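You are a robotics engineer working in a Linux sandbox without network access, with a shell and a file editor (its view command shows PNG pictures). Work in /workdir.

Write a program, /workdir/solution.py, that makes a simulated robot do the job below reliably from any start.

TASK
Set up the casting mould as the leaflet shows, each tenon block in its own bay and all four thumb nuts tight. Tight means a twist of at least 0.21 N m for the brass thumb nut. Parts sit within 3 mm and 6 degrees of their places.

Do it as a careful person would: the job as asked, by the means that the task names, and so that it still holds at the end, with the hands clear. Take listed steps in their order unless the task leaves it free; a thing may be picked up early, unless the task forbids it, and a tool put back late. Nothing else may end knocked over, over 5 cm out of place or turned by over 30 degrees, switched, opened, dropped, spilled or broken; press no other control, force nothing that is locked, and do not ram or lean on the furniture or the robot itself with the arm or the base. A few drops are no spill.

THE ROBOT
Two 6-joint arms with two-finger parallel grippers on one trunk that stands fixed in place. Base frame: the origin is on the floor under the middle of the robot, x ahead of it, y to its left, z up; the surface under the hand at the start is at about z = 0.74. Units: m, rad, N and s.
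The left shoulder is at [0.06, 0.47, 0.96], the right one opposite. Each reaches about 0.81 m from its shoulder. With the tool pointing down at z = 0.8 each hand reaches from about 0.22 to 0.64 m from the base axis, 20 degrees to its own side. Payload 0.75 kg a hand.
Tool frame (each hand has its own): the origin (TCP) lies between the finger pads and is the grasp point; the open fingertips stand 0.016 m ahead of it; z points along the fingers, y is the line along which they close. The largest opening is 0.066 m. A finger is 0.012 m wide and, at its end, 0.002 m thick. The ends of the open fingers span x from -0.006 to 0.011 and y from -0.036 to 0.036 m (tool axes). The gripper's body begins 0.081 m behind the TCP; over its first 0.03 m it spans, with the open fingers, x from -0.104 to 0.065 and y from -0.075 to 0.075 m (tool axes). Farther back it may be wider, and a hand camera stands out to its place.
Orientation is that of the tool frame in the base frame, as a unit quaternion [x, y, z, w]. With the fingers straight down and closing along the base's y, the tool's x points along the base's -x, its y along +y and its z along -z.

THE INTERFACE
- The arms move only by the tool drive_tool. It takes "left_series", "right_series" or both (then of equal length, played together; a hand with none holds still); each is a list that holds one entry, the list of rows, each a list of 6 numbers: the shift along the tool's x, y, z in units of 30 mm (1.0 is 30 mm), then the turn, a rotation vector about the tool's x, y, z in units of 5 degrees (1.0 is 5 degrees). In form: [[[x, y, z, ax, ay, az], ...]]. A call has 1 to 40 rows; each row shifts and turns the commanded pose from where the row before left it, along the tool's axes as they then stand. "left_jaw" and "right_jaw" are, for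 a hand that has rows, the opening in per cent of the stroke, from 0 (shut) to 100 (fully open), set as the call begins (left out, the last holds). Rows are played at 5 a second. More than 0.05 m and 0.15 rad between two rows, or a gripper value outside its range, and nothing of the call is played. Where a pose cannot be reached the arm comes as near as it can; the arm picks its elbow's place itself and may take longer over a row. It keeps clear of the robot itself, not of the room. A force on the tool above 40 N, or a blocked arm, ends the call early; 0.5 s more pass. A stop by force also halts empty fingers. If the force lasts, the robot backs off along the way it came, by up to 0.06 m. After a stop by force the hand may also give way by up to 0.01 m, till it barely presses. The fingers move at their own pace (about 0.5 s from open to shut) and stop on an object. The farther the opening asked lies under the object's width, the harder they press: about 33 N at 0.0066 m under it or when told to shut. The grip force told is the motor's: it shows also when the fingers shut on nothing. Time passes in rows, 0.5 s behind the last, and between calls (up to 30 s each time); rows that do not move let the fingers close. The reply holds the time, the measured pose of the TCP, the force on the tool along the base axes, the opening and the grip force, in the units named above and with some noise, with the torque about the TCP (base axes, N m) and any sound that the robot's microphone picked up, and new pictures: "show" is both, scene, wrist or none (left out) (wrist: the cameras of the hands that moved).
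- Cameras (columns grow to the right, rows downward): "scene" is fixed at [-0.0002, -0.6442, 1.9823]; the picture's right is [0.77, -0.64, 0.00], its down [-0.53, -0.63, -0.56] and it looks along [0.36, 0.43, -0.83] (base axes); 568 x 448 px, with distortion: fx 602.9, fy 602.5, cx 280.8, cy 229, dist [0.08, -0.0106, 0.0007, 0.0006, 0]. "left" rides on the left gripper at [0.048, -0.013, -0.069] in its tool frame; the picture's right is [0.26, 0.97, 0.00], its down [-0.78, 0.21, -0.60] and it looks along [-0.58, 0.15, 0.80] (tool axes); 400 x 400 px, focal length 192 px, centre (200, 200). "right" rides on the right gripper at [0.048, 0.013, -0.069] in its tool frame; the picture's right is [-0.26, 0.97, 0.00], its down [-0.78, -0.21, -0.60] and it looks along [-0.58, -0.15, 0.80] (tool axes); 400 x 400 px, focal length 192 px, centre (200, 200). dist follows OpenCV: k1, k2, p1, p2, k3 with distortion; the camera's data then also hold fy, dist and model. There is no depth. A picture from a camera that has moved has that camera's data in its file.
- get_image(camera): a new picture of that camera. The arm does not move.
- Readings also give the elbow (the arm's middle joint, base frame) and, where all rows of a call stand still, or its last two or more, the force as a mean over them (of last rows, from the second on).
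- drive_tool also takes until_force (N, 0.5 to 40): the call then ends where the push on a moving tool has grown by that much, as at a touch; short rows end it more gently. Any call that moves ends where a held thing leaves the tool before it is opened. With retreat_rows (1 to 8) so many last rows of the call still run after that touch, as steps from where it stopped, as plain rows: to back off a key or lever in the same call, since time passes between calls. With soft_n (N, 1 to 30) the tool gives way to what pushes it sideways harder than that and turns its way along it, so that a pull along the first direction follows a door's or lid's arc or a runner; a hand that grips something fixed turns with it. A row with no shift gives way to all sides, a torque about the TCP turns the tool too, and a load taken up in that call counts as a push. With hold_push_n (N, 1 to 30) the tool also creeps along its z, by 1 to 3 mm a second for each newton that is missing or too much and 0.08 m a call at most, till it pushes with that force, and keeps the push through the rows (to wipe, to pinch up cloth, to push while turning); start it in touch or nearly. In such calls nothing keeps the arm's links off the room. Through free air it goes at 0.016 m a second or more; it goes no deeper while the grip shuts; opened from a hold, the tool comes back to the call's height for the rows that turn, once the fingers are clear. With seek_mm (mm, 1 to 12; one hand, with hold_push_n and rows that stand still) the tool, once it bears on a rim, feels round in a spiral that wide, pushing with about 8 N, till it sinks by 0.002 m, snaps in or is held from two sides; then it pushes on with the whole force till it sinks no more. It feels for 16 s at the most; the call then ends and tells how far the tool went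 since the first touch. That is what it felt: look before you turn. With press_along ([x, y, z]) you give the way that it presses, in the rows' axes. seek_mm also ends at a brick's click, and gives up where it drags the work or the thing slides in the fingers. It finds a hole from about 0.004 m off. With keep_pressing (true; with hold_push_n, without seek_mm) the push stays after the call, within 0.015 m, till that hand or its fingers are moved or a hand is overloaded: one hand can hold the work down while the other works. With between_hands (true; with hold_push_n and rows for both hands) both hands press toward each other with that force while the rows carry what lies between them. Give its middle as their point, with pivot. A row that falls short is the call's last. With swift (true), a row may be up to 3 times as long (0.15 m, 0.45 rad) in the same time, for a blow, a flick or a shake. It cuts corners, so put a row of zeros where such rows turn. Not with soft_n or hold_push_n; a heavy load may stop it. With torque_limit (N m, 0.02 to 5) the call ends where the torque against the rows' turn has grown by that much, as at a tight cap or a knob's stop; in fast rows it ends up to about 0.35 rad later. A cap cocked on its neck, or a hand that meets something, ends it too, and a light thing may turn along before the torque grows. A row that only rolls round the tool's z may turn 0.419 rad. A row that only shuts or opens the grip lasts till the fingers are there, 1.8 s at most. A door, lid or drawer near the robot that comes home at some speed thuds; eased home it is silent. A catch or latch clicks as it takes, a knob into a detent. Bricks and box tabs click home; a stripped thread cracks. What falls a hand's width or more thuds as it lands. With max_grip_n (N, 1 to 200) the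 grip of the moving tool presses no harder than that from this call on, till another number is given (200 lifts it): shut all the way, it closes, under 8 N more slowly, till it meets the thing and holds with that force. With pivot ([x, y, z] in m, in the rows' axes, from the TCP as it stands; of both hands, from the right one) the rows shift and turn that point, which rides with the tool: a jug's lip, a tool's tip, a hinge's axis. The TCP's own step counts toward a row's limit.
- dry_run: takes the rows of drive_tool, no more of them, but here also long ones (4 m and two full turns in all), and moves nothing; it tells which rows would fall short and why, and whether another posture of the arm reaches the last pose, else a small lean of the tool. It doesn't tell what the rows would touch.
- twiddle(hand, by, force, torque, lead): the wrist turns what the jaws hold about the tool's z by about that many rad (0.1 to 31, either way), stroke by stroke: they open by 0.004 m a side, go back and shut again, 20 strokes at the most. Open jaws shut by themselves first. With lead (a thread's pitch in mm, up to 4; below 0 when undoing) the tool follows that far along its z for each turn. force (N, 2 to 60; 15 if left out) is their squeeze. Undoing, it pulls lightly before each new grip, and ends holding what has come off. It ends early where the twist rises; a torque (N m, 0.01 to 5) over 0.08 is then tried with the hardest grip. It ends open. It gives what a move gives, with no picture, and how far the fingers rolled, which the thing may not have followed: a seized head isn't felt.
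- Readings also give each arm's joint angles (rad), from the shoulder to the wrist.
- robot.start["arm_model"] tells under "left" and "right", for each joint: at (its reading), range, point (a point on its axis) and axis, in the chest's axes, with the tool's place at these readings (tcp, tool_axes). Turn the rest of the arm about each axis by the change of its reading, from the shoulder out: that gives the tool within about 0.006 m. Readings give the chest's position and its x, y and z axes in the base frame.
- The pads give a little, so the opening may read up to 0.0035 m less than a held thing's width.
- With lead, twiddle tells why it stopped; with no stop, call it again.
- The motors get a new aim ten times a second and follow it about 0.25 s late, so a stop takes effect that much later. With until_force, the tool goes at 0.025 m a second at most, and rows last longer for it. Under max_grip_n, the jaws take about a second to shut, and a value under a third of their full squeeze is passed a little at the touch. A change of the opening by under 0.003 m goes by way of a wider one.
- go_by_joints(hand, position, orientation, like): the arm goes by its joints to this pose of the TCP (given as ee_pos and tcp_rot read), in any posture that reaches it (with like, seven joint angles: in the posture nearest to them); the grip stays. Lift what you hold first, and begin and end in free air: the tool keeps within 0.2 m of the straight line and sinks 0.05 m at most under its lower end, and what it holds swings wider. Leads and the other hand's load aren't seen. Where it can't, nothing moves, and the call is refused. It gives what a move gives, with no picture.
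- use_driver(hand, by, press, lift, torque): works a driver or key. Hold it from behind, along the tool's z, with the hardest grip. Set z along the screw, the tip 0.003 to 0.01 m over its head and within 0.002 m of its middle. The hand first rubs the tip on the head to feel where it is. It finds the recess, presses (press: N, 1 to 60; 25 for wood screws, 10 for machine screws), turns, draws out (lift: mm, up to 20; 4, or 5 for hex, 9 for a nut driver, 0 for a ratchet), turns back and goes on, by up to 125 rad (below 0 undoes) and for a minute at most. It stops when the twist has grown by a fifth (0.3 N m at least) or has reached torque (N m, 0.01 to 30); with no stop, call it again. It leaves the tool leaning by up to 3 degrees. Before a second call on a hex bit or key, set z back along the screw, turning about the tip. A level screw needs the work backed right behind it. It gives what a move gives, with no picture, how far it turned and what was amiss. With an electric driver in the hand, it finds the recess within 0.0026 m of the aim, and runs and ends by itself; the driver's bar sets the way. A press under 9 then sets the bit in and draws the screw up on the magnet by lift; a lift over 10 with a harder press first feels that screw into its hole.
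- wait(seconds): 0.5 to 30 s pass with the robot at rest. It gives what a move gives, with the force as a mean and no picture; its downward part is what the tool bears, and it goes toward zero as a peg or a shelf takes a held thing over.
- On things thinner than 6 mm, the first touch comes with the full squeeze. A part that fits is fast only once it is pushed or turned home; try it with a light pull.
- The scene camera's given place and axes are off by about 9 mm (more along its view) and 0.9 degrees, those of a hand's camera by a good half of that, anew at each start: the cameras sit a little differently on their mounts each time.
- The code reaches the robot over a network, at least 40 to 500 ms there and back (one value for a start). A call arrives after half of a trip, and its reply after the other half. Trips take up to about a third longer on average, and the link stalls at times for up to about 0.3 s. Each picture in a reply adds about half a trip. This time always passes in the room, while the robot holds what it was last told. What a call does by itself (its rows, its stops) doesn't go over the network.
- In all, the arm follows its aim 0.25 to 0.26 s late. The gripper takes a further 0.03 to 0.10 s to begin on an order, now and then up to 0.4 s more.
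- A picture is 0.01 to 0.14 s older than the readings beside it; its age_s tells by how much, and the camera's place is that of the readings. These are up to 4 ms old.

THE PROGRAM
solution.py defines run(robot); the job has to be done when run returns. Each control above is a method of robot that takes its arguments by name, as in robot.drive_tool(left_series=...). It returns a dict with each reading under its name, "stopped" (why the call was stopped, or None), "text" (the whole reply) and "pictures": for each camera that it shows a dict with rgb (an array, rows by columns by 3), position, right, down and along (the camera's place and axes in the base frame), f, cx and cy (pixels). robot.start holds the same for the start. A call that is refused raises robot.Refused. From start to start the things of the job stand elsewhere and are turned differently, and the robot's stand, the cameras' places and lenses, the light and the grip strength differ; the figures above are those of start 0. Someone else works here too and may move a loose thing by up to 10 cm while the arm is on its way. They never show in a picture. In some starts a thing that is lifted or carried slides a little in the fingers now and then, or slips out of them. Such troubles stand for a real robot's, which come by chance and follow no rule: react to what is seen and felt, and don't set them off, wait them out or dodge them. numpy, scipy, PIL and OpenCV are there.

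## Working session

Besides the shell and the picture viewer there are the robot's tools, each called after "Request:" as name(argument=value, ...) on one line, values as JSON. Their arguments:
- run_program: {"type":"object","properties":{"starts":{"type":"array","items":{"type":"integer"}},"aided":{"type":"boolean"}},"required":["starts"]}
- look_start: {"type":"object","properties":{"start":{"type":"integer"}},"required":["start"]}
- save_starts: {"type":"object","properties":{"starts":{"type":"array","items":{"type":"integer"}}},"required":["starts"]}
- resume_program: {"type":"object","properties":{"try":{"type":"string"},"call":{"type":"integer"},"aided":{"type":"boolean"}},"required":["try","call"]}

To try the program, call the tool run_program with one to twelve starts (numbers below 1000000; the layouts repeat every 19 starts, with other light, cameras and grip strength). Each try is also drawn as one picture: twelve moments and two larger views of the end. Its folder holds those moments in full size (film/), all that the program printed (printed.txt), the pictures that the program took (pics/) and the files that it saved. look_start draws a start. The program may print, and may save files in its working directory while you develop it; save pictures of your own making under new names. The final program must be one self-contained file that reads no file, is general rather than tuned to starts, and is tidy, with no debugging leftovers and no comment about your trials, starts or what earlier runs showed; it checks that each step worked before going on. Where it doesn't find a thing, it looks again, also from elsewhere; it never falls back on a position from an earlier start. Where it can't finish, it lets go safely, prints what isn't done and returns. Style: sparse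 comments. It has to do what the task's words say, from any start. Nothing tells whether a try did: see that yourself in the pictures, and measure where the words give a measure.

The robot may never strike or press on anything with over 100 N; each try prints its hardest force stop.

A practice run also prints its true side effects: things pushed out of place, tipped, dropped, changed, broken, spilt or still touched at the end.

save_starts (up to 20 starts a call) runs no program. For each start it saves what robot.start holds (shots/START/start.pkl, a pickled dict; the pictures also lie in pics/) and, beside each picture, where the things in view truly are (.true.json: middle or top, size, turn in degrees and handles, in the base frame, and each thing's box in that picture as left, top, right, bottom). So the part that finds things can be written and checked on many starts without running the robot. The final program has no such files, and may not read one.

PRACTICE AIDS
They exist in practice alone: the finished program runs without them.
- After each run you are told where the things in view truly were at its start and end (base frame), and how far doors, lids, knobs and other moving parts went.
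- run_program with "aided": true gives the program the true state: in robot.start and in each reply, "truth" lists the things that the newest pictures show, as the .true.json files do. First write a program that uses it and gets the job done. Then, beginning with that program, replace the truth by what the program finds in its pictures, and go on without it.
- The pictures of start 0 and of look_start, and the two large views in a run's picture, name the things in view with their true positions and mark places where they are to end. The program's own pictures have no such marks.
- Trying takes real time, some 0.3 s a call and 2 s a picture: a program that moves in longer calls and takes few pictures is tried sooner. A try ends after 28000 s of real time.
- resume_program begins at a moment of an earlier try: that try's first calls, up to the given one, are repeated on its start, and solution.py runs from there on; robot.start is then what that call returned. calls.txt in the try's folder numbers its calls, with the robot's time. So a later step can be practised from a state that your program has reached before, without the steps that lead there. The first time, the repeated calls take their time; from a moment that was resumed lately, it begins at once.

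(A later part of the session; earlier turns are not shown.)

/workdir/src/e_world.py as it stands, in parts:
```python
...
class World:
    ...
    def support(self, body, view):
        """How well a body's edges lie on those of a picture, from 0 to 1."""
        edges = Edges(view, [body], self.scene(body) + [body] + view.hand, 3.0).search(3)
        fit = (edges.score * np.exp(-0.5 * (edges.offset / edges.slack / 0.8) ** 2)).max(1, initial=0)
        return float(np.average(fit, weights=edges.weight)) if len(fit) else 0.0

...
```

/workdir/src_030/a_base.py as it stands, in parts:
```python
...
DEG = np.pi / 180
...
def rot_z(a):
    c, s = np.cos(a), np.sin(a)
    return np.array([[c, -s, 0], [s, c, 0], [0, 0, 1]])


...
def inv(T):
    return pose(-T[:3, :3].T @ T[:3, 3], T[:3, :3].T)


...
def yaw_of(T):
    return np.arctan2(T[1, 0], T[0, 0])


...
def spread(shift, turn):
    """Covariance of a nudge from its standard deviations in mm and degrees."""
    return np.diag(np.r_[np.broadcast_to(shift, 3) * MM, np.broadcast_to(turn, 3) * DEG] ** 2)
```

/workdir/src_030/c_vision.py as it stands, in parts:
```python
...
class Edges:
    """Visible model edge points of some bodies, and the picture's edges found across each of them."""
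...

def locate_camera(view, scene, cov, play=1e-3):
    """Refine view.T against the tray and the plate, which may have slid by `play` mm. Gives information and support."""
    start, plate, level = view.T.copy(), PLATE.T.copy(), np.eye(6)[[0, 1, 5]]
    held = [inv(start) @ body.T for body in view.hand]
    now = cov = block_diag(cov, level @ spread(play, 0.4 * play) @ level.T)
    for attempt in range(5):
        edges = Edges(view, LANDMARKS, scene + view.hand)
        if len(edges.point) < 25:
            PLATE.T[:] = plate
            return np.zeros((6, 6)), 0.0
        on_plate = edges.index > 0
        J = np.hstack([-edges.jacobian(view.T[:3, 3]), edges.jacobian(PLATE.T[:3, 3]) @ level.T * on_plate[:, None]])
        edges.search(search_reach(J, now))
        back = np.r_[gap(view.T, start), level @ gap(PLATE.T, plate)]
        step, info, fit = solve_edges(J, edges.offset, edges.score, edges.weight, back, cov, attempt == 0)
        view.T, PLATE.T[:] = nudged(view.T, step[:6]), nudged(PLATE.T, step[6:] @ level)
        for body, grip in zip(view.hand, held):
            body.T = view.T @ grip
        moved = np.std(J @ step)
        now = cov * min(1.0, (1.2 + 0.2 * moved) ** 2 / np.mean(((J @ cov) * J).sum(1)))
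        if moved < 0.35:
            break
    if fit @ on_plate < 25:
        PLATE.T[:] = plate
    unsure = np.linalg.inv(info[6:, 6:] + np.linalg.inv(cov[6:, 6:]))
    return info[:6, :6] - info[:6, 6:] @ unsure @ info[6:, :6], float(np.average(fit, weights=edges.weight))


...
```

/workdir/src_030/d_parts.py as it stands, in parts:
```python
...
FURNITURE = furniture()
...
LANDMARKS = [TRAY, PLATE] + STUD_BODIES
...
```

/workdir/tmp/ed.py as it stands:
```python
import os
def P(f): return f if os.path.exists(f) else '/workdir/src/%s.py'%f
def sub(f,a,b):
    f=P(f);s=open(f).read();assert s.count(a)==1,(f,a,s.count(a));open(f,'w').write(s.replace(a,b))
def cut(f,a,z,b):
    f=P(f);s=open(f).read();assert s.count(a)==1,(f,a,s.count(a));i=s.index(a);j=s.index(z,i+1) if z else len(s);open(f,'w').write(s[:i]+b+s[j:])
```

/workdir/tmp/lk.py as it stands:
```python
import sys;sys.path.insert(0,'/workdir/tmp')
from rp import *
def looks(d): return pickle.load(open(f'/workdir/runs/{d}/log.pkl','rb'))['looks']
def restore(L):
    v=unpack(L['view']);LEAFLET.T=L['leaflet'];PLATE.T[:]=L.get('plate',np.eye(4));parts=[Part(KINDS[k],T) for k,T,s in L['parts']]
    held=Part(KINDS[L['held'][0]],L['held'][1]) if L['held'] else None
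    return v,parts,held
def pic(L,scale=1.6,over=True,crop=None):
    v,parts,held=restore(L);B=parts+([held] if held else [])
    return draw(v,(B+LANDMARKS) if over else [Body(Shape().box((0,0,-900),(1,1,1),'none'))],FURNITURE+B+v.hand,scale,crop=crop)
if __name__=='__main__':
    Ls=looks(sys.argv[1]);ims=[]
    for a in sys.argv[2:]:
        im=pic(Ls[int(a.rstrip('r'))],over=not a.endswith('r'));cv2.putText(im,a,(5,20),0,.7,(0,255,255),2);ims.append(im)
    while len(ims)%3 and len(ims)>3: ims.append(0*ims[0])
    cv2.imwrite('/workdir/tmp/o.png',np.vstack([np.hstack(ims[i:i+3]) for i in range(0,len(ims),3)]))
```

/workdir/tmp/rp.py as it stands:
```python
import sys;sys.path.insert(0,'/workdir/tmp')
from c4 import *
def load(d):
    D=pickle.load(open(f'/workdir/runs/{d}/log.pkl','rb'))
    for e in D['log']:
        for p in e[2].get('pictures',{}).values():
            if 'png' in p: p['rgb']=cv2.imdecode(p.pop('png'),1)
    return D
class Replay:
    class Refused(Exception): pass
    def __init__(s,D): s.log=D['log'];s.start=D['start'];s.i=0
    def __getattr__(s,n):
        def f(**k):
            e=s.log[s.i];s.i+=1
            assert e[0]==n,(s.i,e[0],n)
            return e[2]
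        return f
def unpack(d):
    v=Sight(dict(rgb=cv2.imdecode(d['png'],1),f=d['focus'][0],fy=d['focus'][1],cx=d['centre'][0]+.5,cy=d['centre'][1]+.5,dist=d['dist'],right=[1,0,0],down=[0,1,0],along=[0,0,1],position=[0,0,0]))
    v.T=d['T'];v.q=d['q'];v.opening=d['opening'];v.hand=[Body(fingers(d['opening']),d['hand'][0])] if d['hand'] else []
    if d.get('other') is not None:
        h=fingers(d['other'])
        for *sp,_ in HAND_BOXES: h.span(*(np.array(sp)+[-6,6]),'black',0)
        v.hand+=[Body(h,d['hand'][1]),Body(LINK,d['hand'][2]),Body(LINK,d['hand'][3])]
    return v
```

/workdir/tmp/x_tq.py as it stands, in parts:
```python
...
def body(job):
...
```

```bash
cd /workdir/tmp && export OPENBLAS_NUM_THREADS=1; python3 - <<'E'
from ed import *
cut('c_vision','def locate_camera(',"        J = np.hstack([-edges",'''def locate_camera(view, scene, cov, play=1e-3, fitted=()):
    """Refine view.T against the tray and the plate, which may have slid by `play` mm with the parts fitted to it.

    Gives information and support."""
    start, plate, level = view.T.copy(), PLATE.T.copy(), np.eye(6)[[0, 1, 5]]
    held = [inv(start) @ body.T for body in view.hand]
    now = cov = block_diag(cov, level @ spread(play, 0.4 * play) @ level.T)
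    for attempt in range(5):
        for part in fitted:
            part.T = part.seat.T
        edges = Edges(view, [*LANDMARKS, *fitted], scene + view.hand)
        if len(edges.point) < 25:
            PLATE.T[:] = plate
            return np.zeros((6, 6)), 0.0
        on_plate = edges.index > 0
        edges.weight[edges.index >= len(LANDMARKS)] *= 0.25
''')
E
cat > trk.py <<'E'
from lk import *
import time
run=sys.argv[1];D=pickle.load(open(f'/workdir/runs/{run}/log.pkl','rb'));Ls=[L for L in D['looks'] if int(sys.argv[2])<=L['call']<=int(sys.argv[3])]
class S:
    def __init__(s,place): s.place=place
    T=property(lambda s:PLATE.T@s.place)
org=np.array([float(sys.argv[4]),float(sys.argv[5])]);play=float(sys.argv[6]);step=int(sys.argv[7]) if len(sys.argv)>7 else 1
P=Ls[0]['plate'].copy();cpu=0
def p3(T): return '%.1f,%.1f,%.1f'%(*T[:2,3]*1e3,yaw_of(T)/DEG)
for i,L in enumerate(Ls):
    v,parts,held=restore(L);fit=[]
    for p,(k,T,s) in zip(parts,L['parts']):
        if s: p.seat=S(inv(L['plate'])@T)
        if s and p.kind not in BLOCKS+[WASHER]: fit.append(p)
    PLATE.T[:]=P
    for p in parts:
        if p.seat: p.T=p.seat.T
    t=time.time();info,f=locate_camera(v,FURNITURE+parts+([held] if held else []),spread(.7,.12),play,fit);cpu+=time.time()-t
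    P=PLATE.T.copy()
    T=D['log'][L['call']-1][2].get('truth') or []
    b=[t for t in T if 'bar' in t['name'] and t['centre'][2]>.8];w=[t for t in T if t['name'][-4:] in ('wall','lock') and t['centre'][2]>.78]+b
    ya=np.mean([(t['yaw']+45)%90-45 for t in w]) if w else 0
    c=np.mean([t['centre'][:2] for t in b],0) if b else np.nan*org
    if len(b)==1: c=c+(rot_z(ya*DEG)@[0,.042*np.sign(org[1]-c[1]),0])[:2]
    if i%step==0: print(L['call'],L['arm'][0],'old',p3(L['plate']),'new',p3(P),'f%.2f'%f,'true %.1f,%.1f,%.1f'%(*(c-org)*1e3,ya))
print('cpu',cpu/len(Ls))
E
python3 trk.py 034_start39 165 220 .495 .022 4 | tail -12; python3 trk.py 030_start35 640 930 .495 .022 2.5 6
```

```text
185 r old -1.0,2.1,1.9 new -2.4,0.8,0.7 f0.34 true -2.7,1.0,1.0
188 r old -1.0,2.1,1.9 new -2.2,0.6,0.8 f0.32 true -2.7,1.0,1.0
191 r old -1.0,2.1,1.9 new -2.0,0.6,0.6 f0.34 true -2.7,1.0,1.0
194 r old -1.0,2.1,1.9 new -2.1,0.8,0.7 f0.33 true -2.7,1.0,1.0
197 r old -1.0,2.1,1.9 new -2.3,0.5,0.6 f0.33 true -2.7,1.0,1.0
200 r old -1.0,2.1,1.9 new -2.5,-0.1,0.5 f0.32 true -2.7,1.0,1.0
203 r old -1.0,2.1,1.9 new -2.7,-0.5,0.4 f0.33 true -3.7,-0.0,1.0
206 r old -1.0,2.1,1.9 new -2.8,-0.7,0.3 f0.32 true -3.7,-0.0,1.0
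209 r old -1.0,2.1,1.9 new -4.2,-3.1,-0.7 f0.28 true -4.7,-2.0,-0.4
212 r old -1.0,2.1,1.9 new -7.3,-6.0,-2.2 f0.30 true -7.2,-6.0,-2.4
218 r old -1.0,2.1,1.9 new -8.3,-10.1,-3.4 f0.41 true -9.1,-10.1,-4.0
cpu 0.05925151881049661
647 l old 0.6,0.1,0.2 new 2.0,0.7,0.3 f0.52 true 6.5,2.0,0.5
689 r old 3.6,2.3,0.2 new 3.7,2.3,0.2 f0.52 true 7.5,2.0,0.1
700 r old 3.8,2.5,0.1 new 3.7,2.8,0.1 f0.48 true 7.5,2.0,0.1
713 r old 3.8,2.5,0.1 new 3.8,2.8,0.0 f0.53 true 7.5,2.0,0.1
735 r old 3.8,2.5,0.1 new 1.5,1.2,-1.0 f0.46 true 6.0,0.0,-1.0
745 r old 3.8,2.5,0.1 new 2.4,1.0,-1.0 f0.54 true 6.0,0.5,-0.9
765 r old 0.8,-1.0,-2.0 new 0.7,-0.8,-1.9 f0.47 true 5.0,-1.0,-1.9
775 r old 0.8,-0.7,-2.0 new 0.6,-0.5,-1.9 f0.48 true 5.0,-1.0,-1.9
789 r old 1.0,-0.7,-2.0 new 0.8,-0.8,-2.0 f0.54 true 4.5,-1.5,-2.0
808 r old -0.7,-2.5,-3.1 new -0.8,-2.7,-3.1 f0.47 true 3.0,-3.5,-3.0
819 r old -0.7,-2.9,-3.1 new -0.9,-2.7,-3.0 f0.47 true 3.0,-3.5,-3.0
829 r old -0.7,-2.9,-3.1 new -0.8,-2.6,-3.2 f0.54 true 3.0,-3.5,-3.0
860 r old -2.7,-3.9,-4.3 new -3.1,-5.9,-4.7 f0.39 true 0.5,-5.5,-4.4
872 l old -3.2,-6.6,-4.7 new -3.0,-3.6,-4.4 f0.50 true 0.5,-5.5,-4.4
884 l old -3.3,-7.0,-4.7 new -3.1,-3.9,-4.5 f0.52 true 0.5,-5.5,-4.4
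904 l old -5.8,-6.9,-6.0 new -5.8,-6.4,-6.0 f0.56 true -2.0,-8.0,-6.0
916 l old -5.9,-6.9,-6.1 new -5.8,-6.4,-6.0 f0.56 true -2.0,-8.0,-6.0
928 l old -5.7,-5.8,-5.9 new -5.9,-6.6,-6.1 f0.56 true -2.0,-8.5,-6.0
cpu 0.04636289309529425
```

```bash
cd /workdir && ls && wc -l src/*.py && cat mk.sh && cat src/h_job.py
```

```text
ba.py
dev.py
e1.py
e2.py
e3.py
e4.py
e5.py
geo.py
kin.py
kin2.py
lib0.py
mk.sh
mont.py
pics
runs
shots
solution.py
src
src_030
start0
tmp
    93 src/a_base.py
   155 src/b_shapes.py
   267 src/c_vision.py
   216 src/d_parts.py
   431 src/e_world.py
   310 src/f_arm.py
   404 src/g_plan.py
   642 src/h_job.py
    11 src/i_run.py
  2529 total
#!/bin/bash
cd /workdir; cat src/[a-y]_*.py "$@" > solution.py

# ---------------------------------------------------------------- the job

# Targets of the first looks, for the left hand: x, y and distance in mm; swing, tilt and roll in degrees.
SURVEY = [(-180, 300, 300, 0, 0, 0), (0, 400, 300, 0, 10, -30), (200, 320, 300, 0, 20, 0), (20, 200, 270, -30, 10, 20),
          (40, 20, 270, 10, 35, 0), (0, 20, 300, -30, 20, -35), (-30, 30, 260, 30, 10, 40), (-170, 20, 300, 20, 0, 0),
          (-190, 170, 300, 0, 0, 0)]
PECK, PITCH, TIGHT = 7 * MM, 1.25 * MM, 0.21
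# For entering corner first, along and across a part: how far it dips and how far short it lands (mm).
DIPS = {END_WALL: ((3, 1.7), (2, 1.8)), BAY_WALL: ((3, 1.2), (1.2, 1.8)), **dict.fromkeys(BLOCKS, ((2.5, 2.5), (2.5, 2.5)))}
# How far a round part is moved along the line of sight, on which it is seen worst, from one attempt to the next (mm).
GROPING = (0, 0, 0, 2.5, -2.5, 5, 1, -5, 3.5, -1, -3.5, 0, 2, -2)


def is_on_plate(part):
    return (np.abs(apply(inv(PLATE.T), part.T[:3, 3]))[:2] < PLATE.shape.high[:2]).all()


def about_pinch(cov, grip):
    """Covariance of a held part's nudge, given that of one about the point where it is pinched."""
    J = np.eye(6)
    J[:3, 3:] = np.cross(np.eye(3), grip[:3, 3] - PINCH).T
    return J @ cov @ J.T


def squared_up(kind, grip):
    """Where a part lies in the hand once the closing fingers have centred and aligned it."""
    across = grip[1, :3]
    normal = unit(across * [1, 1, 0]) if kind.is_round else np.sign(across) * (np.abs(across) == np.abs(across).max())
    axis = np.cross(grip[:3, :3] @ normal, [0, 1, 0])
    grip = pose(PINCH, rot(unit(axis) * np.arcsin(min(norm(axis), 1)))) @ pose(-PINCH) @ grip
    grip[1, 3] = 0
    return grip @ pose(R=rot_z(np.arctan2(-grip[1, 0], grip[1, 1]) * kind.is_round))


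def corner_first(kind, mouth, way, turn):
    """Poses that dip a corner of a part into its seat, slide it against the seat's corner and set the part level."""
    signs = np.array([(1, 1), (-1, -1), (1, -1), (-1, 1)][turn % 4])
    (dip, short), axes = np.array(DIPS[kind]) * MM * signs, kind.upright(mouth)[:3, :2]
    pushes = (1.0 if kind is BAY_WALL else 2.2, 2.2)
    corner = mouth[:3, 3] + axes @ (signs * kind.half[:2]) - kind.half[2] * UP
    tilt, short, push = np.cross(UP, axes @ (dip / (2 * kind.half[:2]))), axes @ short, axes @ (signs * pushes) * MM
    steps = [(-3, 0, 1), (-1, 0, 1), (1, 0, 1), (3, 0, 1), (4.5, 0.3, 1), (5.5, 0.65, 1), (6.5, 1, 1), (8, 1, 1), (9, 0.9, 0.7),
             (9, 0.7, 0.3), (9, 0.55, 0), (9, 0.5, 0)]
    return [pose(corner + share * (short + push) - short + min(depth, 1 + 3 * tilted) * MM * (way + UP) - depth * MM * UP,
                 rot(tilted * tilt)) @ pose(-corner) @ mouth for depth, share, tilted in steps]


def stirring(mouth, way, turn):
    """Poses that set a part on its studs and stir it about while bearing down."""
    angles = 2.4 * turn + np.arange(14) * 0.9
    radii = np.sin(np.linspace(0.5, np.pi, 14)) * min(1.2 + 0.3 * turn, 3) * MM
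    steps = [depth * MM * way for depth in (-3, -1, 1, 3, 5)]
    steps += [PECK * way + radius * rot_z(angle)[0] for angle, radius in zip(angles, radii)]
    return [shifted(mouth, step) for step in steps + [PECK * way - depth * MM * UP for depth in (1.5, 3)]]


class Job:
    def __init__(self, robot):
        self.robot, self.world, self.steps = robot, World(), leaflet_steps()
        self.seats = [seat for step in self.steps for seat in step]
        self.arms, self.mishap = [Arm(robot, name) for name in ('left', 'right')], np.zeros(3)
        self.sway, self.searches = collections.defaultdict(float), collections.Counter()

    # ------------------------------------------------ moving and looking

    def other(self, arm):
        return self.arms[arm is self.arms[0]]

    def loads(self, *arms):
        return [Body(arm.held.shape, arm.tool() @ arm.grip) for arm in arms if arm.held]

    def travel(self, arm, end, jaw=None):
        """Go to a posture. The other arm makes way if it is near the route, or near what lies below its end."""
        other, low = self.other(arm), arm.solve(shifted(arm.tool(end), -0.07 * UP))
        if min(room_at(arm, q, 66, other.bodies()) for q in (end, low)) > 0.025 and self.move(arm, end, jaw):
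            return
        parked = self.move(other, PARKED) or self.move(arm, PARKED) and self.move(other, PARKED)
        if not (parked and (self.move(arm, end, jaw) or self.move(arm, PARKED) and self.move(arm, end, jaw))):
            raise Trouble(f'no clear way for the {arm.name} arm')

    def move(self, arm, end, jaw=None):
        """Go to a posture if there is a clear way. Gives whether there was."""
        if arm.unanchored > 120:
            with contextlib.suppress(self.robot.Refused):
                arm.anchor(arm.q - lag(arm.q, -1))
        if np.allclose(arm.wanted, end):
            return True
        other = self.other(arm)
        stations = route(arm, arm.q, end, max(arm.opening, jaw or 0), self.world.scene() + other.bodies() + self.loads(other))
        if stations is None:
            return False
        stations = [arm.wanted] + stations
        arm.drift, arm.trim, arm.landings = np.eye(4), np.zeros(6), 0
        arm.follow([q for a, b in zip(stations, stations[1:]) for q in ramp(a, b)] + [end], jaw)
        return True

    def look(self, *arms, play=2.5):
        """Take pictures with the hands' cameras, and learn from them where the hands and the first one's load are."""
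        views, plates, scene = [], [], self.world.scene()
        for arm in arms:
            view, other = arm.picture(), self.other(arm)
            arm.add_fix(view, arm.place_view(view, scene + other.bodies() + self.loads(other), play)[0])
            views, plates = views + [view], plates + [PLATE.T.copy()]
        for arm, view, plate in zip(arms, views, plates):
            view.T = PLATE.T @ inv(plate) @ view.T
            arm.drift = view.T @ inv(arm.camera(view.q)[0])
        for seat in self.seats:
            if seat.part:
                seat.part.T = seat.T
        for arm, view in zip(arms, views):
            view.hand = [Body(view.hand[0].shape, arm.tool())] + self.other(arm).bodies()
            view.sort_colours(scene + self.loads(*self.arms))
        if arms[0].held:
            self.check_hold(arms[0], views)
        for view in views:
            view.hand += self.loads(*self.arms)
        return views

    def check_hold(self, arm, views):
        """Find how the held part lies in the fingers: about as before, turned between the pads, or slid."""
        part, tool, found = arm.held, arm.tool(), []
        turn = np.kron(np.eye(2), tool[:3, :3])
        if arm.opening < arm.width - 5:
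            raise Trouble(f'the {part.kind.name} has slipped out of the fingers')
        for shift, angle in ((0.9, 1.0), (1.0, 7), (4.5, 7)):
            part.T = tool @ arm.hold
            cov = about_pinch(spread((shift, 0.4, shift), (0.5, angle, 0.5)), arm.hold)
            fit = locate_body(part, views, self.world.scene() + [part], turn @ cov @ turn.T)[1]
            found.append((fit, part.kind.nearest(part.T, tool @ arm.hold)))
        best = np.argmax(self.world.judge(part, views, *zip(*found)) - np.array([0, 0.06, 0.09]) / len(views) ** 2)
        part.fit, part.T = found[best]
        arm.grip = inv(tool) @ part.T
        if best:
            arm.hold = arm.grip

    def watch(self, arm, sights, postures, across):
        """Post the other arm where it sees some points while this one works in some postures. Gives who can look."""
        other = self.other(arm)
        scene = self.world.scene() + [body for q in postures for body in arm.bodies(q)]
        line = other.camera(other.q)[0][:3, 3] - np.mean(sights, 0)
        near = norm(line) < 0.33 and abs(unit(line) @ across) < 0.45
        if near and room_at(other, other.q, 66, scene) > 0.02 and in_sight(other, other.q, sights, scene) == 1:
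            return arm, other
        swing = (12 if other.name == 'left' else -12) * DEG
        q = viewpoint(other, sights, (0.24, 0.28, 0.33, 0.39), scene, swing, 10 * DEG, np.array([0, -50, 50]) * DEG, across)
        if q is not None and (self.move(other, q, 66) or self.move(other, PARKED) and self.move(other, q, 66)):
            return arm, other
        self.move(other, PARKED)
        return (arm,)

    def overview(self):
        """The scene camera's picture, with what the dark arms hide now filled in from the first one."""
        first, picture = self.robot.start['pictures']['scene']['rgb'], self.robot.get_image(camera='scene')['pictures']['scene']
        lighter = cv2.blur(first.sum(2) / (picture['rgb'].sum(2) + 1.0), (3, 3)) > 1.1
        return {**picture, 'rgb': np.where(lighter[..., None], first, picture['rgb'])}

    def survey(self):
        for arm in self.arms:
            arm.anchor(PARKED)
            arm.wanted = PARKED
        tries = [(*find_tray(picture), picture) for picture in (self.overview(), self.robot.start['pictures']['scene'])]
        frame, _, picture = tries[0] if tries[0][1] > 0.8 * tries[1][1] else tries[1]
        above, ROOM.T = Sight(picture), inv(frame)
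        above.T = inv(frame) @ above.T
        locate_camera(above, FURNITURE, spread(10, 0.9))
        above.sort_colours(FURNITURE)
        self.world.find_leaflet([above])
        views = []
        for arm in self.arms:
            arm.origin = inv(frame) @ arm.shoulder
        for arm, side in zip(self.arms, (1, -1)):
            taken = []
            for x, y, distance, swing, tilt, roll in SURVEY:
                q = viewpoint(arm, np.array([(x, side * y, 0)]) * MM, [distance * MM], FURNITURE,
                              side * swing * DEG, tilt * DEG, [side * roll * DEG])
                if q is not None:
                    self.travel(arm, q, 66)
                    taken.append(arm.picture())
            if arm.calibrate(taken) < 4:
                raise Trouble(f'the {arm.name} camera does not find the tray')
            self.move(arm, PARKED)
            views += taken
        ROOM.T = shifted(ROOM.T, np.mean([arm.errors[6:9] for arm in self.arms], 0))
        for view in views:
            view.sort_colours(FURNITURE)
        self.world.find_leaflet(views + [above])
        self.world.check_racks(views + [above])
        for view in views:
            self.world.absorb(view)
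        self.world.review(views)
        return views

    # ------------------------------------------------ taking and putting down

    def vacancy(self, part, *first):
        return next(seat for seat in [*first, *self.seats] if seat.kind is part.kind and not seat.part)

    def choose(self, seat):
        """The loose part that is easiest to bring to a seat, and the plan for it. Strays on the plate come first."""
        strays = [part for part in self.world.parts if part.seat is None and is_on_plate(part)]
        for part in sorted(strays, key=lambda part: part.kind is seat.kind):
            plan = plan_for(self.arms, part, self.vacancy(part, seat), self.world.scene(part))
            if plan:
                return plan, part
        if not self.world.loose(seat.kind) and self.searches[seat.kind] < 2:
            self.search(seat.kind)
            self.searches[seat.kind] += not self.world.loose(seat.kind)
        parts = sorted(self.world.loose(seat.kind), key=lambda part: norm(part.T[:3, 3] - seat.T[:3, 3]))
        for quick in (True, False):
            plans = [(plan_for(self.arms, part, seat, self.world.scene(part), quick), part) for part in parts]
            plans = [(plan, part) for plan, part in plans if plan and (plan.cost < 4 or not quick)]
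            if plans:
                return min(plans, key=lambda entry: entry[0].cost)
        raise Trouble(f'no {seat.kind.name} is found within reach')

    def approach(self, seat):
        """Hover over a part for a seat, once a close look agrees with the plan. Gives both."""
        for _ in range(5):
            plan, part = self.choose(seat)
            expected = part.T
            self.travel(plan.arm, plan.arm.solve(shifted(plan.tool, HOVER * UP)), 66)
            view, = self.look(plan.arm)
            there = self.world.confirm(part, view)
            self.world.absorb(view, part)
            self.world.prune()
            if there and part in self.world.parts:
                part.T = part.kind.nearest(part.T, expected)
                plan.tool, change = part.T @ inv(expected) @ plan.tool, gap(expected, part.T)
                fits = hand_room(plan.tool, plan.opening, self.world.scene(), MM) > (-2 * MM if plan.cost > 10 else 0.2 * MM)
                if fits and norm(change[:3]) < 0.015 and norm(change[3:]) < 0.2 and np.isfinite(strain(plan.arm.solve(plan.tool))):
                    return plan, part
                part.T = part.kind.upright(part.T)
        raise Trouble(f'the {seat.kind.name} is not where it seemed to be')

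    def take(self, plan, part):
        arm, kind = plan.arm, part.kind
        top = part.T[2, 3] + kind.depth(-part.T[:3, :3])
        over = shifted(plan.tool, (top + 5 * MM - apply(plan.tool, TIPS)[:, 2].min()) * UP)

        def height():
            return apply(arm.tool(), PINCH)[2] - apply(plan.tool, PINCH)[2]

        spare = np.clip(top - apply(plan.tool, PINCH)[2] - 2.5 * MM, 2.5 * MM, 7 * MM)
        arm.set_jaw(plan.opening, 1)
        arm.land(over, TIPS, 1.2 * MM, 4)
        for tries, highest in enumerate((2.5 * MM, spare, spare)):
            arm.glide(plan.tool, 4 * MM)
            if height() > 0.7 * MM:
                arm.press(min(height(), 4 * MM))
            if arm.miss(shifted(plan.tool, height() * UP), TIPS) < (2.1 + 0.7 * tries) * MM and -2.5 * MM < height() < highest:
                break
            if height() > spare + 2.5 * MM or tries == 2:
                raise Trouble(f'the fingers did not get down round the {kind.name}')
            arm.landings = 1
            arm.correct(plan.tool)
            arm.glide(over, 6 * MM)
            arm.descend(over)
        tool = arm.tool()
        arm.set_jaw(0, 3)
        if not plan.width - 4.5 < arm.opening < plan.opening - 4:
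            arm.set_jaw(plan.opening)
            raise Trouble(f'the fingers did not close on the {kind.name}')
        self.world.parts.remove(part)
        arm.held, arm.width = part, plan.width
        arm.hold = arm.grip = squared_up(kind, inv(tool) @ part.T)
        arm.glide(shifted(arm.tool(arm.wanted), (HOVER + 0.015 * is_on_plate(part)) * UP), 9 * MM)
        self.look(arm)

    def hand_over(self, giver, seat):
        """Pass a part that lay flat to the other hand, which takes it by its faces. Gives whether that can fit it."""
< truncated lines 307-395 >
...in range(attempt, attempt + 4):
            moves = corner_first(kind, mouth, way, turn) if kind in DIPS else stirring(mouth, way, turn)
            q = arm.solve(moves[0] @ to_tool)
            easy = strain(q) < strain(arm.solve(mouth @ to_tool)) + 0.5
            if easy and clearance(hand_at(moves[0] @ to_tool, arm.width), self.world.scene(), MM) > 0:
                break
        else:
            moves = stirring(mouth, way, attempt)
        arm.land(moves[0] @ to_tool, apply(arm.grip, kind.half * [(-1, 0, -1), (1, 0, -1)]), 1.3 * MM, 3, way=way)
        sway = self.sway[arm] * PLATE.T[:3, 1] * (kind is BAY_WALL)
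        with contextlib.suppress(Halted):
            arm.follow([arm.solve(shifted(T, -min(k / 6, 1) * sway) @ to_tool) for k, T in enumerate(moves)][1:])

    def hang_in(self, arm, seat, goal, mouth, eyes):
        """Whether a bay wall hangs in both its slots. Shoved along them, it leans on one and may have left the other."""
        for push in (5 * MM, 0):
            sunk, astray = self.sunk(arm, seat), gap(mouth, arm.tool() @ arm.grip)[:3] @ PLATE.T[:3, 1]
            if push and sunk.max() > 3 * MM:
                self.sway[arm] = np.clip(self.sway[arm] + 0.5 * np.clip(astray, -4 * MM, 4 * MM), -4 * MM, 4 * MM)
            if sunk.min() < 3 * MM or max(abs(astray), np.ptp(sunk)) > 3.5 * MM:
                break
            if sunk.min() > min(6.5 * MM, mouth[2, 3] - goal[2, 3] - 1.5 * MM):
                return True
            if push:
                arm.press(push)
                self.look(*eyes)
        return False

    def slide_in(self, arm, seat, goal, mouth, eyes):
        """Take a part that has entered on down in steps, while all of it follows. Gives whether it did."""
        kind, way, depth = seat.kind, unit(gap(mouth, goal)[:3]), norm(gap(mouth, goal)[:3])
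        least = 1.5 * MM if kind.is_round else 0.52 * min(PECK, depth)
        for sent in {BAR: [0.021, depth], WASHER: [0.014, depth], NUT: [depth + 4 * MM]}.get(kind, []) + [None]:
            sunk, astray = self.sunk(arm, seat), gap(mouth, arm.tool() @ arm.grip)[:3] * [1, 1, 0]
            if (sunk.min() + sunk.mean()) / 2 < least or norm(astray) > 8 * MM:
                return False
            if sent is None or sunk.min() > depth - 1.5 * MM:
                return True
            arm.trim = arm.trim + 0.5 * (arm.solve(shifted(arm.tool(), -astray.clip(-5 * MM, 5 * MM))) - arm.q)
            arm.glide(shifted(mouth, sent * way) @ inv(arm.grip), 4 * MM)
            self.look(*eyes)
            least = 0.52 * min(sent, depth)

    def hover(self, arm, seat):
        """Hold a part over its seat, with the other arm watching if that helps. Gives who can look."""
        goal, mouth, _ = self.release_pose(arm, seat)
        kind, tools = seat.kind, np.array([shifted(mouth, 0.022 * UP), shifted(mouth, 0.05 * UP), goal]) @ inv(arm.grip)
        self.travel(arm, arm.solve(tools[0]))
        sights = apply(kind.upright(mouth), kind.half * [(-0.9, 0, 0.3), (0.9, 0, 0.3), (0, 0, -1)])
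        across = unit(arm.camera(arm.q)[0][:3, 3] - mouth[:3, 3]) if kind.is_round else mouth[:3, 0]
        return (arm,) if kind in BLOCKS else self.watch(arm, sights, arm.solve(tools), across)

    def insert(self, arm, seat):
        eyes = None
        for attempt in range(len(GROPING)):
            goal, mouth, opening = self.release_pose(arm, seat)
            if seat.kind.is_round:
                outward = unit((mouth[:3, 3] - arm.camera(arm.q)[0][:3, 3]) * [1, 1, 0])
                goal, mouth = (shifted(T, GROPING[attempt] * MM * outward) for T in (goal, mouth))
            off = gap(arm.tool() @ arm.grip, mouth)
            if eyes is None or norm(off[:2]) > 0.012 or norm(off[3:]) > 0.3:
                eyes = self.hover(arm, seat)
            else:
                self.peck(arm, seat, mouth, attempt)
            before, views = inv(PLATE.T), self.look(*eyes)
            goal, mouth = PLATE.T @ before @ np.array([goal, mouth])
            if (self.hang_in if seat.kind is BAY_WALL else self.slide_in)(arm, seat, goal, mouth, eyes):
                part = self.let_go(arm, opening, HOVER + (mouth[2, 3] - goal[2, 3]) / 2)
                views = self.look(*eyes)
                self.check_seat(seat, part, views)
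                for end in self.steps[1] * (seat.kind is BAY_WALL):
                    self.check_seat(end, end.part, views)
                return
            if self.sunk(arm, seat).max() > -5 * MM:
                arm.glide(shifted(arm.tool(), (self.sunk(arm, seat).max() + 9 * MM) * UP), 4 * MM)
                views = self.look(*eyes)
            if seat.kind is BAY_WALL:
                self.follow_slots(seat, views)
        raise Trouble(f'the {seat.kind.name} does not go in')

    def check_seat(self, seat, part, views):
        if self.world.is_seated(part, seat, views):
            part.T, part.seat, seat.part = seat.T.copy(), seat, part
        else:
            part.views, self.mishap = views, seat.T[:3, 3]
            seat.clear()
            if self.world.coverage_in(part, views) < 0.45:
                self.world.parts.remove(part)

    def fill(self, seat):
        """Bring a part nearer to a seat, or into it. An end wall can only go in once the bay walls are out."""
        for bay in self.steps[2] * (seat.kind is END_WALL):
            bay.clear()
        plan, part = self.approach(seat)
        self.take(plan, part)
        arm, direct = plan.arm, plan.direct
        if part.kind in (END_WALL, BAY_WALL, BAR) and abs(arm.grip[1, 2]) > 0.7:
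            arm, direct = self.other(arm), self.hand_over(arm, self.vacancy(part, seat))
        if direct and part.kind is seat.kind:
            self.insert(arm, seat)
        else:
            self.put_down(arm, plan.stop)

    # ------------------------------------------------ turning the nuts

    def gauge(self, arm, seat):
        """Look how far a nut has come down its stud. Gives the gap that is left above its washer."""
        part, views, found = seat.part, self.look(arm), []
        for lower in (0, 1.5 * MM):
            part.T = shifted(seat.T, -lower * UP)
            found.append((locate_body(part, views, self.world.scene(), spread((0.3, 0.3, 1.5), 0.2))[1], part.T))
        fit, part.T = max(found, key=lambda entry: entry[0])
        if fit < 0.25 and self.world.coverage_in(part, views) < 0.5:
            raise Trouble('the nut does not show on its stud')
        if fit > 0.2:
            seat.place[2, 3] = part.T[2, 3]
        return seat.place[2, 3] - NUT_DOWN * MM

    def straddle(self, stroke, attitudes):
        """Bring the open fingers down on both sides of a nut."""
        arm = stroke.arm
        self.travel(arm, arm.solve(shifted(stroke.tools(attitudes)[0], 0.035 * UP)), 42)
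        other = self.other(arm)
        if min(room_at(arm, q, 42, other.bodies()) for q in arm.solve(stroke.tools(attitudes))) < 0.025:
            self.travel(other, PARKED)
        self.gauge(arm, stroke.seat)
        arm.land(stroke.tools(attitudes)[0], TIPS, 1.2 * MM, 4)

    def turn(self, stroke, attitudes, jaw):
        """Shut the fingers to `jaw` mm, sweep, open them and swing back. Gives the twist at the end of the sweep."""
        arm, tools = stroke.arm, stroke.tools(attitudes)
        bearing = [shifted(T, -min(0.5 * k, 2) * MM * UP) for k, T in enumerate(tools)]
        arm.follow([arm.wanted] * 2 + list(arm.solve(np.array(bearing))), jaw)
        twist = arm.twist()
        arm.follow([arm.wanted] + list(arm.solve(tools[::-1])), 42)
        arm.landings = 2
        arm.correct(tools[0])
        return twist

    def run_down(self, seat):
        """Spin a nut down till it nearly bears; any farther would lever up the other end of its bar."""
        stroke = Stroke(self.arms, seat, self.world.scene(seat.part))
        arm, stalls = stroke.arm, 0
        self.straddle(stroke, stroke.long)
        left = self.gauge(arm, seat) - 0.8 * MM
        while left > 0.2 * MM:
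            steps = int(np.ceil(min(left, PITCH) / PITCH * 2 * np.pi / stroke.STEP))
            for done in range(0, steps, len(stroke.long) - 1):
                self.turn(stroke, stroke.long[:steps - done + 1], 26)
            before, left = left, self.gauge(arm, seat) - 0.8 * MM
            stalls = stalls + 1 if before - left < 0.3 * min(before, PITCH) else 0
            if stalls > 1 and left < 2.5 * MM:
                break
            if stalls > 2:
                seat.clear()
                raise Trouble('the nut does not run down its stud')
        seat.stage = 1
        arm.glide(shifted(arm.tool(arm.wanted), HOVER * UP), 7 * MM)

    def tighten(self, seat):
        """Turn a nut in short sweeps with the full grip, till the twist is ample or the nut goes no farther."""
        stroke = Stroke(self.arms, seat, self.world.scene(seat.part))
        arm, twists, gaps = stroke.arm, [], []
        self.straddle(stroke, stroke.short)
        idle = np.mean([self.turn(stroke, stroke.short, 42) for _ in range(2)])
        while len(twists) < 2 or min(twists[-2:]) < TIGHT + 0.08:
            gaps.append(self.gauge(arm, seat))
            if len(gaps) > (14 if seat.stage == 1 else 8) and np.mean(gaps[-9:-6]) - np.mean(gaps[-3:]) < 0.25 * MM:
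                break
            if len(gaps) > 30:
                raise Trouble('the nut does not get tight')
            twists.append(self.turn(stroke, stroke.short, 0) - idle)
        seat.stage, seat.twist = seat.stage + 1, np.mean(sorted(twists)[-2:])
        arm.glide(shifted(arm.tool(arm.wanted), HOVER * UP), 7 * MM)

    # ------------------------------------------------ putting things right

    def look_at(self, spot, swing=0.0, play=2.5):
        """Take in the things round a point with a hand that can see it. Gives the view, or None."""
        for arm in sorted(self.arms, key=lambda arm: norm(arm.base[:3, 3] - spot) + np.sign(arm.base[1, 3]) * swing / 4):
            q = viewpoint(arm, spot[None], (0.22, 0.27, 0.33), self.world.scene(), swing, 15 * DEG, np.array([0, -40, 40]) * DEG)
            if q is not None:
                self.travel(arm, q, 66)
                view, = self.look(arm, play=play)
                self.world.absorb(view)
                self.world.prune()
                return view
        return None

    def search(self, kind, reach=9.0):
        """Look about within `reach` of where something went amiss, until no part of a kind is missing."""
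        spots = [np.array([x, y, 0]) * MM for x in (-190, 0, 190) for y in (-480, -320, -160, 0, 160, 320)]
        spots = sorted([self.mishap] + spots, key=lambda spot: norm(spot - self.mishap))
        for swing, spot in itertools.product(np.array([0, 40, -40]) * DEG, spots):
            if kind not in self.world.missing():
                return
            if norm((spot - self.mishap)[:2]) > reach:
                continue
            known = list(self.world.parts)
            view = self.look_at(np.r_[spot[:2], level_under(np.r_[spot[:2], 0.2], self.world.scene(LEAFLET)).clip(0)], swing)
            for part in [part for part in self.world.parts if part not in known]:
                views = [view, self.look_at(part.T[:3, 3], swing - np.sign(swing + 0.1) * 45 * DEG) or view]
                if part in self.world.parts:
                    self.world.review(views, [part])

    def inspect(self):
        """Check, from two sides, where the plate lies and the parts on it that nothing holds in yet."""
        blocks, ends, bays, bars, _, nuts = self.steps
        seats = [seat for step, cover in ((blocks, bays), (ends + bays, bars)) if not any(seat.part for seat in cover) for seat in step]
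        seats = [seat for seat in seats + nuts if seat.part and not seat.stage]
        views = [self.look_at(0.05 * UP, swing * DEG, play) for swing, play in ((-25, 8), (25, 2.5))]
        for seat in seats * any(views):
            self.check_seat(seat, seat.part, list(filter(None, views)))

    def back_off(self, arm):
        """Lift a hand clear of what is near it. If its load holds it back, that is let go."""
        if arm.held and arm.opening < arm.width - 5:
            arm.held = None
        if not arm.held and (arm.opening < 5 or arm.reply[f'{arm.name}_grip_force'] > 5):
            arm.set_jaw(arm.opening + 12)
        for _ in range(4):
            if room_at(arm, arm.q, arm.opening, self.world.scene()) > 0.015:
                break
            try:
                arm.glide(shifted(arm.tool(), 0.022 * UP), 6 * MM)
            except Trouble:
                if arm.held and arm.opening > arm.width - 5:
                    self.let_go(arm, arm.width + 8)
                raise

    def recover(self):
        for arm in self.arms:
            self.back_off(arm)
        for arm in self.arms:
            if arm.held:
                self.look(arm)
                self.put_down(arm, None)
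        self.inspect()
        for kind in self.world.missing():
            self.search(kind, 0.15)

    def to_do(self):
        """What is left to do, in order, as pairs of an action and a seat. The nuts are tightened crosswise."""
        tasks, nuts = [], [self.steps[-1][k] for k in (0, 3, 1, 2)]
        for seat in self.seats:
            tasks += [(self.fill, seat)] * (not seat.part) + [(self.run_down, seat)] * (seat in nuts and not seat.stage)
        return tasks + [(self.tighten, seat) for stage in (2, 3) for seat in nuts if seat.stage < stage]

    def assemble(self, patience=16):
        """Do the steps in their order, taking stock after each mishap, till one has been tried too often."""
        troubled, tries = False, collections.Counter()
        while self.to_do():
            action, seat = task = self.to_do()[0]
            tries[task] += 1
            if tries[task] > patience:
                return
            try:
                if troubled:
                    self.recover()
                else:
                    action(seat)
                troubled = False
            except (Trouble, self.robot.Refused) as trouble:
                print(f'{seat}: {trouble}')
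                if not troubled:
                    self.mishap = min((arm.tool()[:3, 3] for arm in self.arms), key=lambda place: place[2])
                troubled = True

    def withdraw(self):
        """Leave both hands empty and clear of the work."""
        for arm in self.arms * 2:
            with contextlib.suppress(Trouble, self.robot.Refused):
                self.back_off(arm)
                if arm.held:
                    self.put_down(arm, None)
                self.move(arm, PARKED)

    def report(self):
        for seat in self.seats:
            if not seat.part:
                print(f'Not done: the {seat} is not in place.')
            elif seat.kind is NUT:
                print(f'The {seat} is tight at {seat.twist:.2f} N m.' if seat.stage > 1 else f'Not done: the {seat} is loose.')
```

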